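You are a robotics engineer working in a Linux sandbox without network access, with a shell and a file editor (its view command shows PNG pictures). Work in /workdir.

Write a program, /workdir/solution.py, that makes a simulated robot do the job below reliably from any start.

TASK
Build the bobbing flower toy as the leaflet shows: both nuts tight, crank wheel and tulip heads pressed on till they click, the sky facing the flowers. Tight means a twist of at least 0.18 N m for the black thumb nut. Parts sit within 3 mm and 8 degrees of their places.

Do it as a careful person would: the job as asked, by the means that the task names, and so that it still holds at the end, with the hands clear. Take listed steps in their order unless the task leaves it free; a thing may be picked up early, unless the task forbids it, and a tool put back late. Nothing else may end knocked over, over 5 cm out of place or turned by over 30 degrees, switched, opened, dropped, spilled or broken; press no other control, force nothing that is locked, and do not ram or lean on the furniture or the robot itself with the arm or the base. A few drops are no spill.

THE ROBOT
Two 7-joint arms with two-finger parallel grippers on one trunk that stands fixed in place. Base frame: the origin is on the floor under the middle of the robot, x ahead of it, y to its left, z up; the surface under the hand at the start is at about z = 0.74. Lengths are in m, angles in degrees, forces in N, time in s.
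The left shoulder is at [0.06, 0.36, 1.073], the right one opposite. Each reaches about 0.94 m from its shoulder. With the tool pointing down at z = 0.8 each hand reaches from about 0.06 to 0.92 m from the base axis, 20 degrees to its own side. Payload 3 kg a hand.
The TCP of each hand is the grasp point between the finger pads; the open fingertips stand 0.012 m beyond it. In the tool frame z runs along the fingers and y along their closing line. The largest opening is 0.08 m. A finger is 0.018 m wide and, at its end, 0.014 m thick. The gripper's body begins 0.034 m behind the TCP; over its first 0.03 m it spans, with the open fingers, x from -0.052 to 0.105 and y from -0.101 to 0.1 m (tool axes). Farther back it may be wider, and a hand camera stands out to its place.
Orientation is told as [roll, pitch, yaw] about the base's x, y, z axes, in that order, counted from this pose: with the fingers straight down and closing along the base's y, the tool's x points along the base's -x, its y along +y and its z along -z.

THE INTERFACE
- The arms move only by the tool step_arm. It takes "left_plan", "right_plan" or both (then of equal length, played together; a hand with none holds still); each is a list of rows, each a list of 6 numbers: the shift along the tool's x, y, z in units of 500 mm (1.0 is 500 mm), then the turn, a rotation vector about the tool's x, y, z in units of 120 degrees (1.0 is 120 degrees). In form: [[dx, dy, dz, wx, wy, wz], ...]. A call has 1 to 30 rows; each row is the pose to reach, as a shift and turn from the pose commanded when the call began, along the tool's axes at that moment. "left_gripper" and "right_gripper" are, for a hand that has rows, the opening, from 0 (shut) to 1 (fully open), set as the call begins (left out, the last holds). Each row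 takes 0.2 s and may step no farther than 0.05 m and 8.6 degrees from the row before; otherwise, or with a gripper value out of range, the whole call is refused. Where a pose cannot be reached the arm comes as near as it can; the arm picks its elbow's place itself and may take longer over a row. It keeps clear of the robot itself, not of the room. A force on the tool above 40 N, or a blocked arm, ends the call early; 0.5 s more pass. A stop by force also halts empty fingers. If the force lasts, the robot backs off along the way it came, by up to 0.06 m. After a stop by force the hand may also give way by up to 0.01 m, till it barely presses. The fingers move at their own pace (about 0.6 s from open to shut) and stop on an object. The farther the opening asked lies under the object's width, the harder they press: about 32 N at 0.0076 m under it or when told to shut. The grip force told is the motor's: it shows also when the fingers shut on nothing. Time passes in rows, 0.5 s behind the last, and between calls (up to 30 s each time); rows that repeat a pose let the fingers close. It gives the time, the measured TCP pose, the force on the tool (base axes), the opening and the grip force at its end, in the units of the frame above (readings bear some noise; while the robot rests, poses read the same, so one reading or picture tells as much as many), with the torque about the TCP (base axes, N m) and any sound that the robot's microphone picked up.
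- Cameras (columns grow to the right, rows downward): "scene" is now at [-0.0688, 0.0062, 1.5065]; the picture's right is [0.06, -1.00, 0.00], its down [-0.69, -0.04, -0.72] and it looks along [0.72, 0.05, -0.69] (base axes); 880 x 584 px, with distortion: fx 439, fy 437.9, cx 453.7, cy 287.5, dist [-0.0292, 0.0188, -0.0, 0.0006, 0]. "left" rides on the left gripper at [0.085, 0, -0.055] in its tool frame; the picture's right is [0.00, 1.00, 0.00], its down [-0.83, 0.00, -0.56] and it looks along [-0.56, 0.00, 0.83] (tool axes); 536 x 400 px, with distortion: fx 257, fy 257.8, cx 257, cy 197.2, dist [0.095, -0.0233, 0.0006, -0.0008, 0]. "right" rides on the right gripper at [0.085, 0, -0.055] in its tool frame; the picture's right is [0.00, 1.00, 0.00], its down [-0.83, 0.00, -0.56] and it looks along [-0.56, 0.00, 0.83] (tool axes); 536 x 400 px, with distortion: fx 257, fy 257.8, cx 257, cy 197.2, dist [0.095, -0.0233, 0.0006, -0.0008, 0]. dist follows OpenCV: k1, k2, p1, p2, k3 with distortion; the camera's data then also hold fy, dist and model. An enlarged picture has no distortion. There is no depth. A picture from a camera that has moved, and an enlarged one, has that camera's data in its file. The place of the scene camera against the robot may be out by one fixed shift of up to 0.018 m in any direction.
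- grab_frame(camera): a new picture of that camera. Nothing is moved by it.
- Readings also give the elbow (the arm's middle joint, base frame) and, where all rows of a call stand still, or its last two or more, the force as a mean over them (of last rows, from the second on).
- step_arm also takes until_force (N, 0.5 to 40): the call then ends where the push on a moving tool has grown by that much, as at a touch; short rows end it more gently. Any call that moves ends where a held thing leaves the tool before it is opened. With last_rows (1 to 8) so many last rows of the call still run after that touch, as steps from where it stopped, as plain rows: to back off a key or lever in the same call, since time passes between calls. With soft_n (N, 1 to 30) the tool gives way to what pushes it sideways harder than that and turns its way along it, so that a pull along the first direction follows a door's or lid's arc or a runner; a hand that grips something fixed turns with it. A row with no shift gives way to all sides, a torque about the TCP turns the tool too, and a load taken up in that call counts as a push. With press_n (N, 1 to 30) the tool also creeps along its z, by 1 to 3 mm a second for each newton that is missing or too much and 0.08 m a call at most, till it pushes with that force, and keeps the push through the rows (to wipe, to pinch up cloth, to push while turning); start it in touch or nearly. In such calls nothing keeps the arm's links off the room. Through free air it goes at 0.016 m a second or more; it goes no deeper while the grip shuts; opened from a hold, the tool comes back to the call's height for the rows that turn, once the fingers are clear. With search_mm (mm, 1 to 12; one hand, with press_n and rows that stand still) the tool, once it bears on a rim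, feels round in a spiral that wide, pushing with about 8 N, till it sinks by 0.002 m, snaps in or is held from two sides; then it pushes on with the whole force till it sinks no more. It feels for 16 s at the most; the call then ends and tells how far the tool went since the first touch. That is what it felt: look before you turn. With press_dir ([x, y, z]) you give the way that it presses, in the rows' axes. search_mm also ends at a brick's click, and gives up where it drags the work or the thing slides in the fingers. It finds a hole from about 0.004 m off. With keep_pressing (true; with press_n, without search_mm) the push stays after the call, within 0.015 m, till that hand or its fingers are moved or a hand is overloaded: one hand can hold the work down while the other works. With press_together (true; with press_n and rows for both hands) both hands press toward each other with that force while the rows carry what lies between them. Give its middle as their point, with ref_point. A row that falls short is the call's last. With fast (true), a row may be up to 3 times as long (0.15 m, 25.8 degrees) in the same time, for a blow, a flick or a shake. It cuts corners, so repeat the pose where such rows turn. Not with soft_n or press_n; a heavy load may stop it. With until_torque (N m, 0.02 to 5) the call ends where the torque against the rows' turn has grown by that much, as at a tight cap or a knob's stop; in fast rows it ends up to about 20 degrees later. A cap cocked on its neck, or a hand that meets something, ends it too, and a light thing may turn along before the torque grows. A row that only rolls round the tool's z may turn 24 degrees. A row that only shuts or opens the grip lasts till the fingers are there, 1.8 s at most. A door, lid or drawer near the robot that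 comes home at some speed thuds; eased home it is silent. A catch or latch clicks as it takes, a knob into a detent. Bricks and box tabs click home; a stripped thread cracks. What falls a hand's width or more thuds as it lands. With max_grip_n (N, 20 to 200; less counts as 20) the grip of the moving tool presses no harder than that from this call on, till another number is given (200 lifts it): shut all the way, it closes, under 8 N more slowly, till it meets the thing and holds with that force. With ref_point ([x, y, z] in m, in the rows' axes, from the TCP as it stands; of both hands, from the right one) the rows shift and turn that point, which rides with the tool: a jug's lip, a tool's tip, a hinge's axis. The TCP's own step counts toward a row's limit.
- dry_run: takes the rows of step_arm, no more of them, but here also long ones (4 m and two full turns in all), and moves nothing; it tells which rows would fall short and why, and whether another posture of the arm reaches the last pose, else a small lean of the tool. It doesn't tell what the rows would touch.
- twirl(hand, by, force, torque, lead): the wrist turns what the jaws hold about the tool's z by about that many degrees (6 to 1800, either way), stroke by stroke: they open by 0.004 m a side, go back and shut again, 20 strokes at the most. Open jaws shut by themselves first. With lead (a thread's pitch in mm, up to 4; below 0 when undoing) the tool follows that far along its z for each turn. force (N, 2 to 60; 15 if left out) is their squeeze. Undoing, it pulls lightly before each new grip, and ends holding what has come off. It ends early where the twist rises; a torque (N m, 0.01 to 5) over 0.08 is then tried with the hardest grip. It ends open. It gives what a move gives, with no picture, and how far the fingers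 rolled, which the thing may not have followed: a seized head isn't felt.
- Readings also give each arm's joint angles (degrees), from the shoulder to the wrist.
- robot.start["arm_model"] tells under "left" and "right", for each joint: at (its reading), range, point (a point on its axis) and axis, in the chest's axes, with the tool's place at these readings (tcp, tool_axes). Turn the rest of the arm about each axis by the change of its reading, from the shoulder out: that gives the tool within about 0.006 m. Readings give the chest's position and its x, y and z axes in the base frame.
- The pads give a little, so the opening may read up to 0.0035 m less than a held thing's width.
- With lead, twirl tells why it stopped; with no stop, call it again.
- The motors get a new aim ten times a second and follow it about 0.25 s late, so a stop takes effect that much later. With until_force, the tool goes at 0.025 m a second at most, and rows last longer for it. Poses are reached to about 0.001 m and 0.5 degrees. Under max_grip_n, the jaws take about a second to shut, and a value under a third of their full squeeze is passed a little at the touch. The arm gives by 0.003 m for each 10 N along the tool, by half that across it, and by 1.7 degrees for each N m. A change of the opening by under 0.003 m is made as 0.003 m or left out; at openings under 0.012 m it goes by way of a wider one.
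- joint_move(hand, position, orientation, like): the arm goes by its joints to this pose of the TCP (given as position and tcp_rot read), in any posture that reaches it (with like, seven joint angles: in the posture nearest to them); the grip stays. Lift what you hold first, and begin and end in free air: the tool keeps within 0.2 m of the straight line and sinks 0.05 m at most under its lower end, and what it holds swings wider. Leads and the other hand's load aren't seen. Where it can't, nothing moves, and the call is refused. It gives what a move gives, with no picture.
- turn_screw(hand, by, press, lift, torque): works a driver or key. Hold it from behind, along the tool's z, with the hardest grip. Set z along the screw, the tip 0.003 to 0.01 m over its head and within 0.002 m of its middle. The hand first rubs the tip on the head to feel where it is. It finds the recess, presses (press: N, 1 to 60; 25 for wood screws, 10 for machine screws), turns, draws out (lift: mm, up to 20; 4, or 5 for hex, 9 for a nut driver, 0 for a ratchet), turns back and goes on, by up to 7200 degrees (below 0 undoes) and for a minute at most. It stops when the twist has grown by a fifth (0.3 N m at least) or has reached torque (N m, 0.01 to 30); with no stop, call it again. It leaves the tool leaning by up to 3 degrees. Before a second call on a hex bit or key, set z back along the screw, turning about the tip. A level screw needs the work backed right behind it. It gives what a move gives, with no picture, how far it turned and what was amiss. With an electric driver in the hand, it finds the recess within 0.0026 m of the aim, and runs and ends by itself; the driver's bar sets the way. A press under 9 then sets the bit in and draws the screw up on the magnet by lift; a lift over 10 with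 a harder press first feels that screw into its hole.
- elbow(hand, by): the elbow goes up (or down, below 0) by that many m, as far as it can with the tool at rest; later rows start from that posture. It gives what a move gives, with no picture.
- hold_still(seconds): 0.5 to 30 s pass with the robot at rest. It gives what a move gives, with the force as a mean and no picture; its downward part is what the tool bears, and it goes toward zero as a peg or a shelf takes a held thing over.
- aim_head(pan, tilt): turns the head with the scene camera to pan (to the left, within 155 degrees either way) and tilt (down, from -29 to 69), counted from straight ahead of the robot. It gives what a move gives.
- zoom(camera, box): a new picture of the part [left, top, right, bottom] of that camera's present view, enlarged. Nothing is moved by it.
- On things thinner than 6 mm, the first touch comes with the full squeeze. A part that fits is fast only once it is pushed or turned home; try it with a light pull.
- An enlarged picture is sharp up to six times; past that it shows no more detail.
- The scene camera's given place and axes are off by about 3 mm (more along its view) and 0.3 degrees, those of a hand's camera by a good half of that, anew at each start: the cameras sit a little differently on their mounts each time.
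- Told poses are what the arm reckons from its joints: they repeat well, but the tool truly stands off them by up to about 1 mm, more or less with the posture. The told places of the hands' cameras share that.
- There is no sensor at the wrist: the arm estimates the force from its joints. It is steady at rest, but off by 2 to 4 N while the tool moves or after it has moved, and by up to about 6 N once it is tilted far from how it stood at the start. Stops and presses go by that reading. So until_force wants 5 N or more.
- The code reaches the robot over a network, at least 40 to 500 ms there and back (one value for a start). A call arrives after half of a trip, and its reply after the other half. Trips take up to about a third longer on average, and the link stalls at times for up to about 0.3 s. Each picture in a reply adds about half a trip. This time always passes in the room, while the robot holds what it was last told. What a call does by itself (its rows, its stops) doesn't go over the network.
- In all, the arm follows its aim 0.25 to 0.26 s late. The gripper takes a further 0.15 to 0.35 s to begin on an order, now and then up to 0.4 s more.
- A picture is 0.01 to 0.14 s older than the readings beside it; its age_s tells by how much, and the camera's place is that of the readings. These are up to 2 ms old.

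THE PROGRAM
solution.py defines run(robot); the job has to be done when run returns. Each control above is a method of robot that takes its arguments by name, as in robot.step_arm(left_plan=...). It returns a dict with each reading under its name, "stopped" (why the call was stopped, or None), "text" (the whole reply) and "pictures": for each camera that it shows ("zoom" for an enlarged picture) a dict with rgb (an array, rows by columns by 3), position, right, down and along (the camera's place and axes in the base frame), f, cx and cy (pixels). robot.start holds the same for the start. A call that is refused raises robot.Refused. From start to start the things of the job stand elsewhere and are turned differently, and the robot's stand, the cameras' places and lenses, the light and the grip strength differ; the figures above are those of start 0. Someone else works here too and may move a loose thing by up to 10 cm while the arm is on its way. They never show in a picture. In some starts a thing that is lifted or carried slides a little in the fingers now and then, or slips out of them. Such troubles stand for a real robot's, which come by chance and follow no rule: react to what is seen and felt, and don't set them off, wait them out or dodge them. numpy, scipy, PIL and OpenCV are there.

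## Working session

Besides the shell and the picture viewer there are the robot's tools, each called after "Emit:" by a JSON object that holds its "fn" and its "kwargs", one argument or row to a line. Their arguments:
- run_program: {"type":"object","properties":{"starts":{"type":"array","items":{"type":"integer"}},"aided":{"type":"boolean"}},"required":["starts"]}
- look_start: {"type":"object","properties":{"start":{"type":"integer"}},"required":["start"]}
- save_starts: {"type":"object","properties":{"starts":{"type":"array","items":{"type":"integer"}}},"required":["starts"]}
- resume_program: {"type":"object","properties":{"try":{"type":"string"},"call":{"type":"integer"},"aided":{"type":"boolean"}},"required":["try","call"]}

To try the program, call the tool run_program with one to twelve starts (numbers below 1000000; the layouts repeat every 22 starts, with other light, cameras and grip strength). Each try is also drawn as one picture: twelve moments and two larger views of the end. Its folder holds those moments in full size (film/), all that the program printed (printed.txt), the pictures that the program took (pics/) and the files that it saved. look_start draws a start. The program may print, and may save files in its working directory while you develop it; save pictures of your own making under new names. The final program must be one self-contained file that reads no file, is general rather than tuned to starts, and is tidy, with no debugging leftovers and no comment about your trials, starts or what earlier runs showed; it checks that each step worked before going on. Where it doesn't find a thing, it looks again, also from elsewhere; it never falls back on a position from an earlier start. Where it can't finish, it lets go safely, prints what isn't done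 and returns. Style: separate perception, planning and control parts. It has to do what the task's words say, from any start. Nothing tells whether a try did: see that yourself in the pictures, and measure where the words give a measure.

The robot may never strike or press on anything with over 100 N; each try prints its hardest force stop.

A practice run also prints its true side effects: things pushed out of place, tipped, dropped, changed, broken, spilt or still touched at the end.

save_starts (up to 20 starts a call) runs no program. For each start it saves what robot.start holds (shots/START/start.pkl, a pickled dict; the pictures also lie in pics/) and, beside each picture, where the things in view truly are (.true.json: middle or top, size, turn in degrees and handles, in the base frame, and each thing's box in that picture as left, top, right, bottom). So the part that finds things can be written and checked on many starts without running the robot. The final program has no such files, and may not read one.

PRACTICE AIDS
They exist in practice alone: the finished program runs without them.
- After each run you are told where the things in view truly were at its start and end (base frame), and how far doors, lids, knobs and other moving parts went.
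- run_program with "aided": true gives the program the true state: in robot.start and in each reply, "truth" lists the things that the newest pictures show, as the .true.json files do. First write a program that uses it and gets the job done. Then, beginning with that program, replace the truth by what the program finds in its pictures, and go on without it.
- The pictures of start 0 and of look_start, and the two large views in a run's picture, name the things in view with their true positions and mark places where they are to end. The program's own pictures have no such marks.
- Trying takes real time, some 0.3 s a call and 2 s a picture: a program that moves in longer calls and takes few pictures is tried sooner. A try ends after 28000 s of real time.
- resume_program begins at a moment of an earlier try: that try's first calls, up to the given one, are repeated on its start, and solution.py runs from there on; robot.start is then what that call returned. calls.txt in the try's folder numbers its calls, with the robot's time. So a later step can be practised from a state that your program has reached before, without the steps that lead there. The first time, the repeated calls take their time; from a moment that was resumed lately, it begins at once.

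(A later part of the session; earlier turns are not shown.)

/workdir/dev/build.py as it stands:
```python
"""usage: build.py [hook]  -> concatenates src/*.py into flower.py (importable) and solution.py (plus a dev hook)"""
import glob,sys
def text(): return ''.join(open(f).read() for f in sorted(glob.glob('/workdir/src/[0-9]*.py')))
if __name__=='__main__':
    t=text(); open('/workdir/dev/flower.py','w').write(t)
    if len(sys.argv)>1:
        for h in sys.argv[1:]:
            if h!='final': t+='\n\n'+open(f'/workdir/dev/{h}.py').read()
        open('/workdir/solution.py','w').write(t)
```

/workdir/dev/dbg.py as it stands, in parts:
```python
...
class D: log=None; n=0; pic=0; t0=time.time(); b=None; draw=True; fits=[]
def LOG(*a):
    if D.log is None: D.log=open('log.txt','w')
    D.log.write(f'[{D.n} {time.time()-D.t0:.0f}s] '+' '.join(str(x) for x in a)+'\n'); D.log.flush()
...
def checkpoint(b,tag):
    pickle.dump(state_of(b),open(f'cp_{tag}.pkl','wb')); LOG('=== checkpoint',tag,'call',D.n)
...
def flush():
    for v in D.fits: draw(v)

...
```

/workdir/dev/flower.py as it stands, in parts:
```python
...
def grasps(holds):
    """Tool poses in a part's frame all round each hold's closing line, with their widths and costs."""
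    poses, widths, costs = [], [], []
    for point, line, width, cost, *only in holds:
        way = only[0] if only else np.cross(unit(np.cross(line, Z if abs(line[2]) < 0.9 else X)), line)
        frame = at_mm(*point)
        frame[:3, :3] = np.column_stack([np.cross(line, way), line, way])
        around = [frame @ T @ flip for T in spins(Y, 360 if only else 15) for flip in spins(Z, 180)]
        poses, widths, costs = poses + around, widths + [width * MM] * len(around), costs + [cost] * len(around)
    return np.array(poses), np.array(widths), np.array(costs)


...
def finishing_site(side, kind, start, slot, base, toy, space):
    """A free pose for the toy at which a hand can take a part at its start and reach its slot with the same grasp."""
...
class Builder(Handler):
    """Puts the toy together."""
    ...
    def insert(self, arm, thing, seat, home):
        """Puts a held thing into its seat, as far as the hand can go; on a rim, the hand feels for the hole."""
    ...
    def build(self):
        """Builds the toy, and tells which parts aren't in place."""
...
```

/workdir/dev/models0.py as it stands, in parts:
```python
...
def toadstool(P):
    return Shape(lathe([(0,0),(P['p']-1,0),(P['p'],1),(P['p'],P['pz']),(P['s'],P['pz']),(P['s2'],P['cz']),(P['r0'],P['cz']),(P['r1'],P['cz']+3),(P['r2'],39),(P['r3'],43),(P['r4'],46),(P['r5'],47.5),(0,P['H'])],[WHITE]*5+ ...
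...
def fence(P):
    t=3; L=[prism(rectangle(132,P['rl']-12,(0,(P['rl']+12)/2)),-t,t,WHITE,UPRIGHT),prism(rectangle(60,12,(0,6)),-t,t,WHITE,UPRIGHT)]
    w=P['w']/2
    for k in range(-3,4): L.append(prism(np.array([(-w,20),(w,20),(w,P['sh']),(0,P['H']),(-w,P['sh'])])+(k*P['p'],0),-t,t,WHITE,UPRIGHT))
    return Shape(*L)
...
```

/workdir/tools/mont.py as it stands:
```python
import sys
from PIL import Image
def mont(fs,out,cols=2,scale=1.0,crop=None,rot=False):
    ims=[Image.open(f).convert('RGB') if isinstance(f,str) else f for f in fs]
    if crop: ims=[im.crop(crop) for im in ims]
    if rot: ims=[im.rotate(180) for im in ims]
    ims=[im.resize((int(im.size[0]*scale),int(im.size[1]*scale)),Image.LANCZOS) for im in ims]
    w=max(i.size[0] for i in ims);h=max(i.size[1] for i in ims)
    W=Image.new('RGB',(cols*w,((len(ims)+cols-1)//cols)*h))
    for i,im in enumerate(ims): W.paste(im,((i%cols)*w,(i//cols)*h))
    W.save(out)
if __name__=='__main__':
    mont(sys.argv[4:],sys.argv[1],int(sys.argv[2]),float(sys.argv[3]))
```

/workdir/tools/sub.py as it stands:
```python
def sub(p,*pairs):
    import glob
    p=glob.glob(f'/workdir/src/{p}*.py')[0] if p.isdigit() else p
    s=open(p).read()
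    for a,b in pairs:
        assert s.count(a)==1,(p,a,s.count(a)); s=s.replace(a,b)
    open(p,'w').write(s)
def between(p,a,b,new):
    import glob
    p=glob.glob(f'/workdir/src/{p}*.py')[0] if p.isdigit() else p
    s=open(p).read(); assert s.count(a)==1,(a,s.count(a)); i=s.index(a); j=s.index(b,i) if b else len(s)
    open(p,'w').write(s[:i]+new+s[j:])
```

```bash
cd /workdir; python - <<'E'
import sys; sys.path.insert(0,'tools')
from sub import *
sub('50',('return np.array(poses), np.array(widths), np.array(costs)','return np.array(poses), np.array(widths), np.array(costs, float)'))
E
python dev/build.py; export OMP_NUM_THREADS=1; (time python tools/dry.py "[0,1,2,3,4,5,6,7,8,9,10]" "[16,17,18]" > /tmp/d1.txt 2>&1 &  python tools/dry.py "[19,20,21,11,12,13,14,15,16,17,18]" "[16,17,18]" > /tmp/d2.txt 2>&1; wait); cat /tmp/d1.txt /tmp/d2.txt | sed 's/ <bas[^>]*> <bas[^>]*>//'
```

```text
0: <bas 0,-30,6R> toa:R <sky -23,0,12L> fen:L(3) sky:L[-25 0.675 0.672]
1: <bas 5,-20,3R> toa:R <sky -31,4,17L> <bas -10,-20,0R> fen:L(3) <bas 0,10,3R> sky:L[-25 0.676 0.673]
2: <bas 0,0,-6R> toa:R <sky -27,-10,15L> <bas -25,-60,-3R> fen:L(3) <bas 0,40,3R> sky:L[-25 0.674 0.674]
3: <bas 0,-20,0R> toa:R <sky -34,2,18L> <bas 0,-40,0R> fen:L(3) sky:L[-25 0.678 0.679]
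4: <bas 0,0,6R> toa:R <sky -18,-8,10L> <bas -5,-70,-6R> fen:L(3) <bas 5,60,6R> sky:L[-25 0.677 0.676]
5: <bas 0,0,6R> toa:R <sky -17,-2,9L> <bas -5,-70,0R> fen:L(3) <bas 0,70,0R> sky:L[-25 0.677 0.675]
6: <bas 5,-30,3R> toa:R <sky -8,-3,4L> <bas 0,-30,0R> fen:L(3) <bas -5,10,0R> sky:L[-25 0.675 0.675]
7: <bas -25,20,-6> <bas 0,0,12R> toa:R <sky -43,4,22L> <bas 0,-20,0R> fen:L(3) <bas -5,60,0R> sky:L[-25 0.675 0.675]
8: toa:R <sky -37,-4,20L> <bas -5,-100,-6R> fen:L(3) <bas 5,50,6R> sky:L[-25 0.678 0.674]
9: <bas 5,0,6R> toa:R <bas -10,-110,-6R> fen:L(3) <bas 10,100,6R> sky:L[-25 0.665 0.675]
10: <bas 10,-20,0R> toa:R <sky -42,-8,22L> <bas -25,-130,-9R> fen:L(3) <bas 15,60,6R> sky:L[-76 0.679 0.674]
19: <bas 0,-20,6R> toa:R <sky -42,11,22L> <bas 0,-30,0R> fen:L(3) <bas -10,90,0R> sky:L[48 0.699 0.700]
20: <bas 10,-20,-6> <bas 0,60,6R> toa:R <sky -43,-0,22L> <bas -10,-110,-6R> fen:L(3) <bas 0,110,12R> sky:L[-25 0.698 0.671]
21: <bas 0,-10,3R> toa:R <sky -39,18,22L> fen:L(3) <bas -10,20,3R> sky:L[48 0.693 0.696]
11: <bas 5,-10,6R> toa:R <bas 0,-70,3R> fen:L(3) sky:L[-25 0.692 0.684]
12: toa:R <sky -21,-8,12L> <bas 0,-40,3R> fen:L(3) <bas 0,50,0R> sky:L[-25 0.674 0.674]
13: <bas 0,-30,0R> toa:R <bas 0,-90,3R> fen:L(4) sky:L[-25 0.689 0.675]
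14: <bas 5,-10,0R> toa:R <sky -32,1,16L> fen:L(3) sky:L[-25 0.673 0.667]
15: <bas 0,0,6R> toa:R fen:L(3) sky:L[-25 0.690 0.679]
16: <bas 0,-10,3R> toa:R <bas 0,-40,0R> fen:L(3) <bas 0,20,0R> sky:L[-25 0.685 0.675]
17: <bas 0,-10,3R> toa:R <sky -42,9,22L> fen:L(3) sky:L[-25 0.680 0.671]
18: <bas 5,-20,3R> toa:R <sky -11,-3,6L> <bas 0,-60,-3R> fen:L(3) sky:L[-25 0.677 0.668]
real	5m24.062s
user	5m17.088s
sys	0m4.136s
```

```bash
cd /workdir; cat > dev/full.py <<'E'
import traceback
_install=Builder.install
def install(s,thing,seat):
    _install(s,thing,seat); D.done=getattr(D,'done',0)+1; checkpoint(s,f'i{D.done}')
Builder.install=install
_print=print
def print(*a): LOG('PRINT',*a)
def run(robot):
    b=Builder(robot)
    try: left=b.build()
    except Exception: LOG(traceback.format_exc()); left=['CRASH']
    flush(); LOG('END',left); _print(left,D.n,'calls',round(time.time()-D.t0),'s real',b.rig.readings['time'],'s robot')
E
python dev/build.py dbg full; cat tools/brief.sh tools/log.sh
```

```text
#!/bin/bash
# brief.sh run from to : only the eventful lines
W=${W:-190} /workdir/tools/log.sh $1 ${2:-0} ${3:-99999} '^\[[0-9]* [0-9]*s\]   step_arm [a-z]* [0-9]* \{\}[^S]*$|fit \[[0-9, ]*\] [a-z ]* s(0\.[7-9]|1\.)[^|]*$|fit \[[0-9, ]*\] [a-z]* stem s[^|]*$|\] eyes_on|measure|approach|_gripper: [01]\.[0-9]*[1-9]|_gripper.: (1\.0|0\.[0-9]*[1-9])|until_force.: 8[^S]*$|\] plan |-> plan|withdraw|\] take|\] check|\] insert'
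#!/bin/bash
# log.sh run from to [grep-v pattern]
f=$(ls -d /workdir/runs/*$1* | tail -1)/log.txt
awk -v a=${2:-0} -v b=${3:-99999} '/^\[/{n=substr($1,2)+0} n>=a && n<=b' $f | grep -v -E "${4:-^$}" | sed -e 's/step_arm //' -e "s/; the commanded.*//" -e 's/stopped in row [0-9]* ([a-z ]*): //' -e 's/the force on the tool changed by as much as was asked/touch/' -e "s/'//g" -e 's/  */ /g' -e 's/ [0-9]*s\]/]/' -e 's/press_dir: \[[^]]*\]//' | cut -c1-${W:-200}
```

Emit:
{"fn": "run_program", "kwargs": {
  "starts": [201,202,203,204]
}}

```text
start 201: the program ran to its end; ended at 2179 s after 676 calls; force stops 0; side effects: toy toadstool is still touched; picture: runs/042_start201/film.png
truly, at the start (base frame, m): crank toy base middle [0.803, 0.027, 0.798], turned -81.0 degrees; blue side wall middle [0.679, 0.408, 0.791], turned -102.0 degrees; blue side wall middle [0.667, 0.351, 0.791], turned -102.0 degrees; camshaft middle [0.659, 0.028, 0.773], turned 93.0 degrees; green deck middle [0.567, 0.082, 0.753], turned -94.0 degrees; medium green stem middle [0.838, -0.321, 0.809], turned -90.0 degrees; leaf pair middle [0.672, -0.15, 0.747], turned -127.0 degrees; long green stem middle [0.838, -0.229, 0.821], turned -90.0 degrees; leaf pair middle [0.623, -0.249, 0.747], turned -63.0 degrees; short green stem middle [0.838, -0.275, 0.798], turned -90.0 degrees; leaf pair middle [0.682, -0.235, 0.747], turned -94.0 degrees; red toadstool middle [0.838, -0.183, 0.784], turned -90.0 degrees; white fence middle [0.826, 0.336, 0.775], turned -102.0 degrees; sky board middle [0.887, 0.323, 0.852], turned -102.0 degrees; black thumb nut middle [0.616, -0.154, 0.748], turned -100.0 degrees; black thumb nut middle [0.564, -0.132, 0.748], turned -92.0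 degrees
truly, at the end (base frame, m): crank toy base middle [0.727, 0.013, 0.798], turned -91.0 degrees; blue side wall middle [0.729, 0.128, 0.789], turned -91.0 degrees; blue side wall middle [0.725, -0.102, 0.789], turned -91.0 degrees; camshaft middle [0.727, 0.007, 0.801], turned 179.0 degrees; green deck middle [0.727, 0.013, 0.845], turned -91.0 degrees; medium green stem middle [0.727, 0.064, 0.879], turned -88.0 degrees; leaf pair middle [0.726, 0.063, 0.903], turned -91.0 degrees; long green stem middle [0.729, 0.014, 0.893], turned -85.0 degrees; leaf pair middle [0.727, -0.04, 0.876], turned -90.0 degrees; short green stem middle [0.727, -0.04, 0.862], turned -87.0 degrees; leaf pair middle [0.73, 0.014, 0.93], turned -89.0 degrees; red toadstool middle [0.403, -0.548, 0.993], turned 39.0 degrees; white fence middle [0.826, 0.336, 0.775], turned -102.0 degrees; sky board middle [0.887, 0.323, 0.852], turned -102.0 degrees; black thumb nut middle [0.708, 0.105, 0.852], turned -45.0 degrees; black thumb nut middle [0.745, -0.079, 0.852], turned 179.0 degrees
['toadstool', 'fence', 'sky'] 676 calls 1563 s real 2167.7 s robot

start 202: the program ran to its end; ended at 1899 s after 695 calls; force stops 0; side effects: toy toadstool is still touched; picture: runs/042_start202/film.png
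truly, at the start (base frame, m): crank toy base middle [0.793, 0.02, 0.798], turned -93.0 degrees; blue side wall middle [0.679, 0.39, 0.791], turned -75.0 degrees; blue side wall middle [0.694, 0.334, 0.791], turned -75.0 degrees; camshaft middle [0.672, 0.051, 0.773], turned 101.0 degrees; green deck middle [0.592, 0.027, 0.753], turned -92.0 degrees; medium green stem middle [0.822, -0.319, 0.809], turned -93.0 degrees; leaf pair middle [0.655, -0.168, 0.747], turned -134.0 degrees; long green stem middle [0.826, -0.227, 0.821], turned -93.0 degrees; leaf pair middle [0.683, -0.235, 0.747], turned -70.0 degrees; short green stem middle [0.824, -0.273, 0.798], turned -93.0 degrees; leaf pair middle [0.627, -0.332, 0.747], turned -52.0 degrees; red toadstool middle [0.828, -0.181, 0.784], turned -93.0 degrees; white fence middle [0.853, 0.35, 0.775], turned -71.0 degrees; sky board middle [0.912, 0.37, 0.852], turned -71.0 degrees; black thumb nut middle [0.548, -0.139, 0.748], turned -98.0 degrees; black thumb nut middle [0.627, -0.24, 0.748], turned -108.0 degrees
truly, at the end (base frame, m): crank toy base middle [0.75, 0.033, 0.798], turned -92.0 degrees; blue side wall middle [0.754, 0.148, 0.789], turned -92.0 degrees; blue side wall middle [0.745, -0.082, 0.789], turned -92.0 degrees; camshaft middle [0.749, 0.027, 0.801], turned -2.0 degrees; green deck middle [0.75, 0.032, 0.845], turned -92.0 degrees; medium green stem middle [0.752, 0.086, 0.874], turned -94.0 degrees; leaf pair middle [0.747, -0.02, 0.879], turned -88.0 degrees; long green stem middle [0.748, 0.034, 0.895], turned -88.0 degrees; leaf pair middle [0.747, 0.035, 0.931], turned 89.0 degrees; short green stem middle [0.747, -0.019, 0.865], turned -84.0 degrees; leaf pair middle [0.75,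 0.086, 0.899], turned 87.0 degrees; red toadstool middle [0.402, -0.548, 0.992], turned 25.0 degrees; white fence middle [0.853, 0.35, 0.775], turned -71.0 degrees; sky board middle [0.912, 0.37, 0.852], turned -71.0 degrees; black thumb nut middle [0.734, 0.126, 0.852], turned -41.0 degrees; black thumb nut middle [0.766, -0.06, 0.852], turned -172.0 degrees
['toadstool', 'fence', 'sky'] 695 calls 1339 s real 1893.6 s robot

start 203: the program ran to its end; ended at 1584 s after 562 calls; force stops 0; side effects: toy toadstool is still touched; picture: runs/042_start203/film.png
truly, at the start (base frame, m): crank toy base middle [0.814, 0.054, 0.798], turned -94.0 degrees; blue side wall middle [0.63, 0.381, 0.791], turned -98.0 degrees; blue side wall middle [0.621, 0.324, 0.791], turned -98.0 degrees; camshaft middle [0.677, 0.07, 0.773], turned 101.0 degrees; green deck middle [0.582, 0.08, 0.753], turned -83.0 degrees; medium green stem middle [0.84, -0.297, 0.809], turned -92.0 degrees; leaf pair middle [0.698, -0.141, 0.747], turned -107.0 degrees; long green stem middle [0.843, -0.205, 0.821], turned -92.0 degrees; leaf pair middle [0.659, -0.227, 0.747], turned -85.0 degrees; short green stem middle [0.841, -0.251, 0.798], turned -92.0 degrees; leaf pair middle [0.684, -0.363, 0.747], turned -34.0 degrees; red toadstool middle [0.844, -0.159, 0.784], turned -92.0 degrees; white fence middle [0.817, 0.333, 0.775], turned -88.0 degrees; sky board middle [0.88, 0.335, 0.852], turned -88.0 degrees; black thumb nut middle [0.592, -0.092, 0.748], turned -57.0 degrees; black thumb nut middle [0.617, -0.193, 0.748], turned -81.0 degrees
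truly, at the end (base frame, m): crank toy base middle [0.739, 0.042, 0.798], turned -93.0 degrees; blue side wall middle [0.746, 0.157, 0.789], turned -93.0 degrees; blue side wall middle [0.733, -0.072, 0.789], turned -93.0 degrees; camshaft middle [0.738, 0.037, 0.801], turned -3.0 degrees; green deck middle [0.74, 0.042, 0.845], turned -93.0 degrees; medium green stem middle [0.741, 0.094, 0.874], turned -87.0 degrees; leaf pair middle [0.744, 0.041, 0.931], turned -91.0 degrees; long green stem middle [0.742, 0.042, 0.894], turned -90.0 degrees; leaf pair middle [0.738, -0.011, 0.879], turned -93.0 degrees; short green stem middle [0.737, -0.01, 0.866], turned -93.0 degrees; leaf pair middle [0.741, 0.093, 0.898], turned 91.0 degrees; red toadstool middle [0.405, -0.548, 0.994], turned 42.0 degrees; white fence middle [0.817, 0.333, 0.775], turned -88.0 degrees; sky board middle [0.88, 0.335, 0.852], turned -88.0 degrees; black thumb nut middle [0.725, 0.135, 0.852], turned 6.0 degrees; black thumb nut middle [0.754, -0.051, 0.852], turned -144.0 degrees
['toadstool', 'fence', 'sky'] 562 calls 1159 s real 1576.6 s robot

start 204: the program ran to its end; ended at 73 s after 34 calls; force stops 0; side effects: none; picture: runs/042_start204/film.png
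truly, at the start (base frame, m): crank toy base middle [0.812, 0.073, 0.798], turned -83.0 degrees; blue side wall middle [0.636, 0.364, 0.791], turned -93.0 degrees; blue side wall middle [0.633, 0.306, 0.791], turned -93.0 degrees; camshaft middle [0.663, 0.025, 0.773], turned 101.0 degrees; green deck middle [0.583, 0.064, 0.753], turned -84.0 degrees; medium green stem middle [0.835, -0.331, 0.809], turned -121.0 degrees; leaf pair middle [0.688, -0.171, 0.747], turned -114.0 degrees; long green stem middle [0.882, -0.252, 0.821], turned -121.0 degrees; leaf pair middle [0.579, -0.22, 0.747], turned -90.0 degrees; short green stem middle [0.859, -0.291, 0.798], turned -121.0 degrees; leaf pair middle [0.6, -0.294, 0.747], turned -44.0 degrees; red toadstool middle [0.906, -0.213, 0.784], turned -121.0 degrees; white fence middle [0.826, 0.361, 0.775], turned -72.0 degrees; sky board middle [0.885, 0.38, 0.852], turned -72.0 degrees; black thumb nut middle [0.553, -0.125, 0.748], turned -117.0 degrees; black thumb nut middle [0.621, -0.165, 0.748], turned -73.0 degrees
truly, at the end (base frame, m): crank toy base middle [0.812, 0.073, 0.798], turned -83.0 degrees; blue side wall middle [0.85, 0.079, 0.766], turned 5.0 degrees; blue side wall middle [0.633, 0.306, 0.791], turned -93.0 degrees; camshaft middle [0.663, 0.025, 0.773], turned 101.0 degrees; green deck middle [0.583, 0.064, 0.753], turned -84.0 degrees; medium green stem middle [0.835, -0.331, 0.809], turned -121.0 degrees; leaf pair middle [0.688, -0.171, 0.747], turned -114.0 degrees; long green stem middle [0.882, -0.252, 0.821], turned -121.0 degrees; leaf pair middle [0.579, -0.22, 0.747], turned -90.0 degrees; short green stem middle [0.859, -0.291, 0.798], turned -121.0 degrees; leaf pair middle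 [0.6, -0.294, 0.747], turned -44.0 degrees; red toadstool middle [0.906, -0.213, 0.784], turned -121.0 degrees; white fence middle [0.826, 0.361, 0.775], turned -72.0 degrees; sky board middle [0.885, 0.38, 0.852], turned -72.0 degrees; black thumb nut middle [0.553, -0.125, 0.748], turned -117.0 degrees; black thumb nut middle [0.621, -0.165, 0.748], turned -73.0 degrees
['wall', 'wall', 'camshaft', 'deck', 'nut', 'nut', 'crank wheel', 'short stem', 'medium stem', 'long stem', 'leaf pair', 'leaf pair', 'leaf pair', 'purple tulip', 'red tulip', 'yellow tulip', 'toadstool', 'fence', 'sky'] 34 calls 59 s real 64.6 s robot
```

```bash
cd /workdir; for s in 201 202 203 204; do echo == $s; grep -E "PRINT|END|Trace|checkpoint" runs/042_start$s/log.txt | sed 's/=== checkpoint//; s/call.*//' | cut -c1-150 | tr '\n' ' '; echo; done; tail -30 runs/042_start204/log.txt | cut -c1-220
```

```text
== 201
[38 64s]  i1  [69 112s]  i2  [94 148s]  i3  [117 179s]  i4  [173 365s]  i5  [201 518s]  i6  [230 571s] PRINT Trouble: the left hand fell short of its goal. [269 674s]  i7  [291 707s]  i8  [313 742s]  i9  [336 777s]  i10  [356 812s] PRINT Trouble: the leaf pair doesn't go in. [380 881s] PRINT Trouble: the leaf pair doesn't go in. [400 943s] PRINT Trouble: the leaf pair doesn't go in. [423 1010s] PRINT Trouble: the leaf pair doesn't go in. [439 1064s] PRINT Trouble: the leaf pair doesn't go in. [463 1114s]  i11  [484 1156s]  i12  [505 1199s]  i13  [530 1250s]  i14  [552 1298s]  i15  [569 1331s] PRINT Trouble: the yellow tulip has slid in the fingers. [592 1401s]  i16  [664 1534s] PRINT Trouble: no hand can bring the toadstool to its place. [667 1547s] PRINT Trouble: no hand can bring the toadstool to its place. [668 1549s] PRINT Trouble: no hand can bring the toadstool to its place.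 [669 1550s] PRINT Trouble: no hand can bring the toadstool to its place. [670 1552s] PRINT Trouble: no hand can bring the toadstool to its place. [671 1554s] PRINT Trouble: no hand can bring the toadstool to its place. [672 1556s] PRINT Trouble: no hand can bring the toadstool to its place. [673 1558s] PRINT Trouble: no hand can bring the toadstool to its place. [674 1559s] PRINT Trouble: no hand can bring the toadstool to its place. [675 1561s] PRINT Trouble: no hand can bring the toadstool to its place. [676 1563s] PRINT Trouble: no hand can bring the toadstool to its place. [676 1563s] END ['toadstool', 'fence', 'sky'] 
== 202
[41 57s]  i1  [72 109s] PRINT Trouble: the wall doesn't sit right. [102 149s]  i2  [123 176s]  i3  [143 202s]  i4  [198 387s]  i5  [225 549s]  i6  [244 582s] PRINT Trouble: the crank wheel isn't where it was. [284 672s]  i7  [306 703s]  i8  [328 731s]  i9  [349 757s]  i10  [362 780s] PRINT Trouble: the left hand fell short of its goal. [385 820s] PRINT Trouble: the leaf pair doesn't sit right. [421 869s]  i11  [442 898s]  i12  [464 935s] PRINT Trouble: the leaf pair doesn't sit right. [488 966s] PRINT Trouble: the leaf pair has slid in the fingers. [508 1004s]  i13  [534 1043s]  i14  [557 1084s]  i15  [581 1131s]  i16  [622 1197s] PRINT Trouble: the fingers didn't get round the long stem. [683 1313s] PRINT Trouble: no hand can bring the toadstool to its place. [686 1324s] PRINT Trouble: no hand can bring the toadstool to its place. [687 1326s] PRINT Trouble: no hand can bring the toadstool to its place. [688 1328s] PRINT Trouble: no hand can bring the toadstool to its place. [689 1329s] PRINT Trouble: no hand can bring the toadstool to its place. [690 1331s] PRINT Trouble: no hand can bring the toadstool to its place. [691 1332s] PRINT Trouble: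 no hand can bring the toadstool to its place. [692 1334s] PRINT Trouble: no hand can bring the toadstool to its place. [693 1336s] PRINT Trouble: no hand can bring the toadstool to its place. [694 1337s] PRINT Trouble: no hand can bring the toadstool to its place. [695 1339s] PRINT Trouble: no hand can bring the toadstool to its place. [695 1339s] END ['toadstool', 'fence', 'sky'] 
== 203
[38 62s]  i1  [71 118s]  i2  [95 153s]  i3  [116 178s]  i4  [163 350s]  i5  [191 505s]  i6  [245 611s]  i7  [267 641s]  i8  [288 670s]  i9  [311 701s]  i10  [336 738s]  i11  [359 775s]  i12  [385 814s]  i13  [408 850s]  i14  [430 890s]  i15  [445 916s] PRINT Trouble: the yellow tulip has slid in the fingers. [460 957s] PRINT Trouble: the yellow tulip has slid in the fingers. [486 1023s]  i16  [549 1132s] PRINT Trouble: the right hand met something on its way. [553 1142s] PRINT Trouble: no hand can bring the toadstool to its place. [554 1144s] PRINT Trouble: no hand can bring the toadstool to its place. [555 1146s] PRINT Trouble: no hand can bring the toadstool to its place. [556 1148s] PRINT Trouble: no hand can bring the toadstool to its place. [557 1150s] PRINT Trouble: no hand can bring the toadstool to its place. [558 1152s] PRINT Trouble: no hand can bring the toadstool to its place. [559 1154s] PRINT Trouble: no hand can bring the toadstool to its place. [560 1156s] PRINT Trouble: no hand can bring the toadstool to its place. [561 1157s] PRINT Trouble: no hand can bring the toadstool to its place. [562 1159s] PRINT Trouble: no hand can bring the toadstool to its place. [562 1159s] END ['toadstool', 'fence', 'sky'] 
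== 204
[24 39s] PRINT Trouble: the wall slipped out of the fingers. [27 45s] PRINT Trouble: no hand can bring the wall to its place. [28 47s] PRINT Trouble: no hand can bring the wall to its place. [29 49s] PRINT Trouble: no hand can bring the wall to its place. [30 51s] PRINT Trouble: no hand can bring the wall to its place. [31 53s] PRINT Trouble: no hand can bring the wall to its place. [32 55s] PRINT Trouble: no hand can bring the wall to its place. [33 57s] PRINT Trouble: no hand can bring the wall to its place. [34 59s] END ['wall', 'wall', 'camshaft', 'deck', 'nut', 'nut', 'crank wheel', 'short stem', 'medium stem', 'long stem', 'leaf pair', 'leaf pair', 'le 
[33 57s]     fit [33] nut s0.88 n49 d[-0.  0. -0.  0.  0.  0.] {}
[33 57s]     fit [33] nut s0.96 n47 d[ 0.  -0.  -0.   0.   0.  -0.2] {}
[33 57s]     fit [33] leaf pair s0.89 n45 d[-0.  0. -0. -0.  0. -0.] {}
[33 57s]     fit [33] leaf pair s0.88 n33 d[ 0.1 -0.  -0.   0.   0.   0.2] {}
[33 57s]     fit [33] leaf pair s0.85 n48 d[-0.   0.1 -0.   0.   0.  -0.1] {}
[33 57s] install wall
[33 57s]   misfit wall out -41.7 beside 130.2 askew 106.8
[33 57s] plan wall
[33 57s] give_room wall
[33 57s]   !! plan no hand can bring the wall to its place
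[33 57s]   !! install no hand can bring the wall to its place
[33 57s] PRINT Trouble: no hand can bring the wall to its place.
[33 57s] recover
[33 57s] survey
[34 58s]     fit [34] base s0.82 n235 d[-0. -0.  0.  0.  0.  0.] {}
[34 58s]     fit [34] leaflet s0.97 n63 d[-0.3  0.1  0.2 -0.   0.  -0. ] {}
[34 58s]     fit [34] grp s0.98 n96 d[-0.  -0.   0.  -0.  -0.  -0.1] {}
[34 58s]     fit [34] grp s0.95 n170 d[ 0.2  0.1 -0.2 -0.   0.1 -0. ] {}
[34 58s]     fit [34] grp s0.75 n130 d[ 0.1  0.  -0.  -0.   0.  -0. ] {}
[34 58s]     fit [34] grp s0.82 n176 d[-0. -0.  0. -0. -0. -0.] {}
[34 58s]     fit [34] wall s0.81 n48 d[0. 0. 0. 0. 0. 0.] {}
[34 58s]     fit [34] deck s0.98 n229 d[-0.  0.  0. -0.  0. -0.] {}
[34 58s]     fit [34] red tulip s0.97 n30 d[ 0.1  0.1 -0.  -0.  -0.  -0.9] {}
[34 58s]     fit [34] yellow tulip s0.78 n27 d[-0.  -0.  -0.  -0.   0.   0.5] {}
[34 58s]     fit [34] nut s0.92 n48 d[ 0.1 -0.  -0.   0.   0.  -0.7] {}
[34 58s]     fit [34] nut s0.91 n47 d[ 0.1 -0.  -0.   0.   0.  -0. ] {}
[34 58s]     fit [34] leaf pair s0.91 n45 d[ 0.1  0.  -0.   0.   0.   0.2] {}
[34 59s]     fit [34] leaf pair s0.91 n33 d[-0.1  0.1 -0.   0.  -0.  -0.2] {}
[34 59s]     fit [34] leaf pair s0.88 n48 d[ 0.  -0.1 -0.  -0.   0.   0.1] {}
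[34 59s] END ['wall', 'wall', 'camshaft', 'deck', 'nut', 'nut', 'crank wheel', 'short stem', 'medium stem', 'long stem', 'leaf pair', 'leaf pair', 'leaf pair', 'purple tulip', 'red tulip', 'yellow tulip', 'toadstool', 'f
```

```bash
cd /workdir; W=230 tools/log.sh 042_start201 648 667 'nothing' | tail -60; W=230 tools/log.sh 042_start203 535 551 | tail -32
```

```text
[648] right 1 {right_gripper: 0.0} [719.5 -95.4 837.2] yaw 87 lean 15>88 F [-1.3 -0.6 0.5] o 55.9 
[649] right 5 {} [ 725.1 -105.3 837.2] yaw 90 lean 15>91 F [-0.6 2.7 -0.7] o 55.9 
[649] withdraw right
[650] right 1 {right_gripper: 0.971} [ 725.1 -105.5 837.2] yaw 90 lean 15>91 F [-1.1 0. -0.7] o 77.9 
[651] right 10 {} [ 725.7 -120.2 890. ] yaw 90 lean 15>91 F [ 0.2 0.3 -1.2] o 77.9 
[652] fit [652] grp s0.69 n91 d[ 0.6 0.9 0.4 0.1 -0.1 -0.4] {}
[652] fit [652] grp s0.73 n91 d[ 0.6 0.9 0.3 0.1 -0. -0.4] {}
[652] install toadstool
[652] misfit toadstool out 14.5 beside 325.3 askew 0.3
[652] plan toadstool
[652] -> plan 
 pick right [ 841.3 -183.7 793.9] yaw -105 lean 45>76 open 56 back [ -9. -38. 39.] cost 0.3 in-part [-0. -0. 34.]
 place right [680.4 99.1 780.8] yaw -166 lean 45>14 open 56 back [-38. -10. 39.] cost 1.1 in-part [ 0. 0. 34.] 4.5s
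[652] take toadstool
[653] right 20 {right_gripper: 0.7} [ 789.5 -180.1 890.4] yaw -27 lean 33>79 F [ 0. 0.3 -1. ] o 55.9 (J, [9, 44, 0, 84, 42, 48, 8]) 
[654] right 18 {} [ 832.3 -221.4 832.8] yaw -105 lean 45>76 F [ 0.1 -0.8 -0.3] o 55.9 (J, [4, 57, -2, 71, 59, 53, 70]) 
[655] fit [655] grp s0.96 n195 d[-4.2 1. 0.3 -0.2 -0. -0.5] {}
[655] fit [655] toadstool s0.96 n95 d[-0.1 0.2 0. -0.4 0.2 0.4] {}
[656] right 2 {} [ 829.4 -212.8 824.8] yaw -105 lean 44>76 F [-1.2 0.8 -0.6] o 55.9 
[657] right 7 {until_force: 8} [ 837.9 -182.1 794.2] yaw -104 lean 44>76 F [-1.1 0. -1.8] o 55.9 
[658] fit [658] grp s0.94 n233 d[-0. -0.7 0.1 -0.1 -0. 0.1] {}
[658] fit [658] toadstool s0.84 n137 d[-0.1 0.1 0. -0.3 0.5 0.3] {}
[659] right 1 {right_gripper: 0.0} [ 837.9 -182.1 794.2] yaw -104 lean 44>76 F [-1.1 -0.2 -2. ] o 32.4 
[660] right 6 {} [ 838. -181.9 828.8] yaw -104 lean 44>76 F [-1. -0.7 -2.7] o 32.4 
[660] carry
[661] right 26 {} [ 780.7 -79.9 1061.4] yaw 6 lean 39>54 F [-0.4 0.6 -1.5] o 32.4 (J, [16, 28, 4, 92, 38, 33, -14]) 
[662] right 17 {} [ 721.4 25.6 1059. ] yaw 116 lean 40>29 F [-0.2 0.6 -1.1] o 32.4 (J, [26, 25, 4, 102, -9, 13, -79]) 
[663] right 23 {} [680.6 99.3 849.5] yaw -166 lean 45>14 F [-0.7 -0.5 0.5] o 32.2 (J, [52, 50, -23, 90, -67, 3, -85]) 
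[664] fit [664] toadstool s0.58 n116 d[ 0. 0. 0.2 0.2 -0.2 0.3] {}
[664] fit [664] toadstool s0.62 n126 d[-2. -0.1 0.3 0.2 11.4 -0.1] {}
[664] fit [664] toadstool s0.65 n119 d[-0.3 0.1 -0.8 0.2 -6.3 0.1] {}
[664] fit [664] toadstool s0.54 n123 d[ 0.3 -0. -1.7 -0.4 -4.4 0.5] {}
[664] fit [664] toadstool s0.62 n114 d[-0.4 0. -1.4 -0.4 -1.6 0.1] {}
[664] fit [664] toadstool s0.67 n125 d[-1.6 0. 0.4 -0.2 1.4 0.6] {}
[664] fit [664] toadstool s0.59 n124 d[-2.2 -0.2 1.4 0. -8.5 0.1] {}
[664] fit [664] toadstool s0.69 n115 d[-1.5 -0.1 0.8 0.6 -7.9 0.1] {}
[664] fit [664] toadstool s0.81 n139 d[ 1.3 -0.1 -2.1 -1.5 13.9 -0.3] {}
[664] fit [664] toadstool s0.76 n140 d[ 1.4 -0. -2.1 -2. -5.2 -0.3] {}
[664] plan toadstool
[664] !! plan no hand can bring the toadstool to its place
[664] !! install no hand can bring the toadstool to its place
[664] PRINT Trouble: no hand can bring the toadstool to its place.
[664] recover
[664] survey
[665] right 26 {} [ 498.9 -327.4 999.2] yaw 84 lean 16>16 F [ 0.9 -0.4 -2.1] o 32.2 (J, [17, -19, -14, 155, -2, 28, -79]) 
[666] right 15 {} [ 398.9 -549.9 1000.8] yaw 25 lean 0>0 F [ 0.7 0.3 -1.4] o 32.2 (J, [-11, -24, -19, 153, -10, 50, -47]) 
[667] fit [667] grp s0.94 n120 d[ 1.3 -0.6 -0.2 -0. -0.1 0.5] {}
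[667] fit [667] leaflet s1.00 n49 d[-0.6 0.3 0.8 0. 0.1 0. ] {}
[667] fit [667] grp s0.99 n88 d[-0. 0.1 0.1 -0. 0. -0. ] {}
[667] fit [667] grp s1.00 n172 d[ 0.1 0. -0.1 -0. -0. 0. ] {}
[667] fit [667] grp s0.76 n128 d[ 0. 0. 0.1 -0. 0. 0. ] {}
[667] fit [667] grp s1.00 n151 d[ 3.8 0.2 -0. 0. 0. 0.1] {}
[667] install toadstool
[667] misfit toadstool out 224.3 beside 704.5 askew 16.6
[667] plan toadstool
[667] !! plan no hand can bring the toadstool to its place
[667] !! install no hand can bring the toadstool to its place
[667] PRINT Trouble: no hand can bring the toadstool to its place.
[667] recover
[667] survey
[535] slide base
[535] install toadstool
[535] misfit toadstool out 14.7 beside 326.1 askew 0.1
[535] plan toadstool
[535] -> plan 
 pick right [ 845.8 -159.5 793.5] yaw -107 lean 45>74 open 56 back [-11. -37. 39.] cost 0.3 in-part [ 0. 0. 34.]
 place right [695.5 130. 779.7] yaw -168 lean 45>12 open 56 back [-38. -8. 39.] cost 1.1 in-part [ 0. 0. 34.] 4.5s
[535] take toadstool
[536] right 23 {right_gripper: 0.7} [ 780.7 -241.3 1001.4] yaw -90 lean 40>74 F [-2.7 -0.4 0.2] o 56.0 (J, [0, 31, 4, 91, 46, 54, 66]) 
[537] right 13 {} [ 835.7 -196.9 831.9] yaw -107 lean 45>73 F [-3.2 -1.1 -0.5] o 56.0 
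[538] fit [538] grp s0.98 n197 d[-1.8 0.3 0.3 -0.2 -0. -0.3] {}
[538] fit [538] toadstool s0.94 n101 d[ 0.1 0.1 0. -0.6 -0.6 -0.1] {}
[539] right 1 {} [ 835.1 -189.5 824.7] yaw -106 lean 44>73 F [-3.6 -1. -0.5] o 56.0 
[540] right 7 {until_force: 8} [ 844.2 -158.5 794.3] yaw -106 lean 44>73 F [-1.9 0.6 -0.2] o 56.0 
[541] fit [541] grp s0.96 n229 d[-0.3 -0.8 0.1 -0.1 -0.1 0.1] {}
[541] fit [541] toadstool s0.86 n142 d[ 0.1 -0. 0. -0.5 -1. -0.7] {}
[542] right 4 {until_force: 8} [ 844.1 -159.5 793.2] yaw -106 lean 44>72 F [-1.5 0.4 0. ] o 56.0 
[543] right 1 {right_gripper: 0.0} [ 844.1 -159.5 793.1] yaw -106 lean 44>72 F [-1.5 0.4 0. ] o 32.0 
[544] right 6 {} [ 843.6 -159.4 828.3] yaw -106 lean 44>72 F [-2.4 0.4 -0.7] o 32.0 
[544] carry
[545] right 26 {} [ 789.1 -52.5 1059. ] yaw 4 lean 39>50 F [-1.8 -0.3 -1.2] o 32.0 (J, [9, 31, 15, 90, 24, 27, -2]) 
[546] right 17 {} [ 734.8 54.4 1058.1] yaw 114 lean 40>26 F [-1. -0.1 -0.7] o 32.0 (J, [20, 30, 13, 93, -26, 18, -64]) 
[547] right 23 {} [695.8 129.8 848.8] yaw -168 lean 45>12 F [-1. 0.5 -1. ] o 32.0 (J, [38, 52, -3, 82, -74, 16, -87]) 
[548] fit [548] toadstool s0.85 n117 d[-0.2 0. 0.2 0.1 1.3 0.2] {}
[549] right 6 {until_force: 8} [695.7 130. 848. ] yaw -168 lean 45>12 F [-1. 0.6 -1.2] o 32.0 STOP touch
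[549] !! carry the right hand met something on its way
[549] !! install the right hand met something on its way
[549] PRINT Trouble: the right hand met something on its way.
[549] recover
[550] right 12 {until_force: 15} [696.1 130. 881.9] yaw -168 lean 45>12 F [-0.5 0.5 -1.6] o 32.0 
[550] survey
[551] right 23 {} [ 510.1 -291.4 999.6] yaw 88 lean 17>12 F [-0.7 0.9 -1. ] o 32.0 (J, [8, -16, 1, 154, 3, 26, -82]) 
```

```bash
cd /workdir; cat tools/ov.py; python - <<'E'
import sys; sys.path.insert(0,'tools')
from mont import mont
from PIL import Image
import glob
fs=['runs/042_start201/ov/0658.jpg','runs/042_start201/ov/0664.jpg','runs/042_start202/ov/0683.jpg','runs/042_start203/ov/0548.jpg']
mont([Image.open(f) for f in fs],'pics/a.png',2)
E
W=200 tools/log.sh 042_start202 680 683 | tail -18
```

```text
"usage: ov.py run cols scale n1 n2 a-b ..."
import sys,glob,os; sys.path.insert(0,'/workdir/tools')
from mont import mont
run=sorted(glob.glob(f'/workdir/runs/*{sys.argv[1]}*'))[-1]; fs=sorted(glob.glob(run+'/ov/*.jpg')); sel=[]
for a in sys.argv[4:]:
    lo,hi=(map(int,a.split('-')) if '-' in a else (int(a),int(a))); sel+=[f for f in fs if lo<=int(os.path.basename(f)[:4])<=hi]
from PIL import Image
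ims=[Image.open(f).convert('RGB') for f in (sel or fs)]; ims=[i.resize((536,int(i.size[1]*536/i.size[0]))) if i.size[0]>600 and len(ims)>2 else i for i in ims]
mont(ims,'/workdir/pics/a.png',int(sys.argv[2]),float(sys.argv[3])); print(run,len(ims))
[681] right 18 {} [ 731.6 51.6 1059.6] yaw 131 lean 39>28 F [2.4 0. 1.8] o 32.3 (J, [26, 29, 6, 95, -14, 18, -89]) 
[682] right 21 {} [704.4 117.9 849.7] yaw -166 lean 46>13 F [0.6 1.1 5.7] o 32.2 (J, [48, 53, -19, 84, -58, 6, -95]) 
[683] fit [683] toadstool s0.52 n127 d[-0.2 -0.2 -0.1 0.3 0.2 0.1] {}
[683] fit [683] toadstool s0.64 n136 d[-1.5 -0.2 -0.4 -0.3 15.4 0.2] {}
[683] fit [683] toadstool s0.64 n118 d[-0.3 -0.2 -1.6 -0.1 0.7 0.4] {}
[683] fit [683] toadstool s0.56 n133 d[ 0.7 -0.2 -1.5 -0.1 -0. 0.4] {}
[683] fit [683] toadstool s0.56 n131 d[ 1. -0.3 -1.5 -0.1 -1.5 0.4] {}
[683] fit [683] toadstool s0.66 n137 d[-0. -0.4 -1.4 -0.1 -1.4 0.9] {}
[683] fit [683] toadstool s0.55 n130 d[-1.8 -0.4 0.4 0. -8.8 0.4] {}
[683] fit [683] toadstool s0.51 n122 d[-1.9 -0.4 0.6 0.3 1.4 -0. ] {}
[683] fit [683] toadstool s0.74 n144 d[ 0.9 -0.2 -1.6 -1.3 11. -0.9] {}
[683] fit [683] toadstool s0.76 n149 d[ 1.2 -0.3 -1.5 -0.7 -6.1 -0.4] {}
[683] plan toadstool
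[683] !! plan no hand can bring the toadstool to its place
[683] !! install no hand can bring the toadstool to its place
[683] PRINT Trouble: no hand can bring the toadstool to its place.
[683] recover
[683] survey
```

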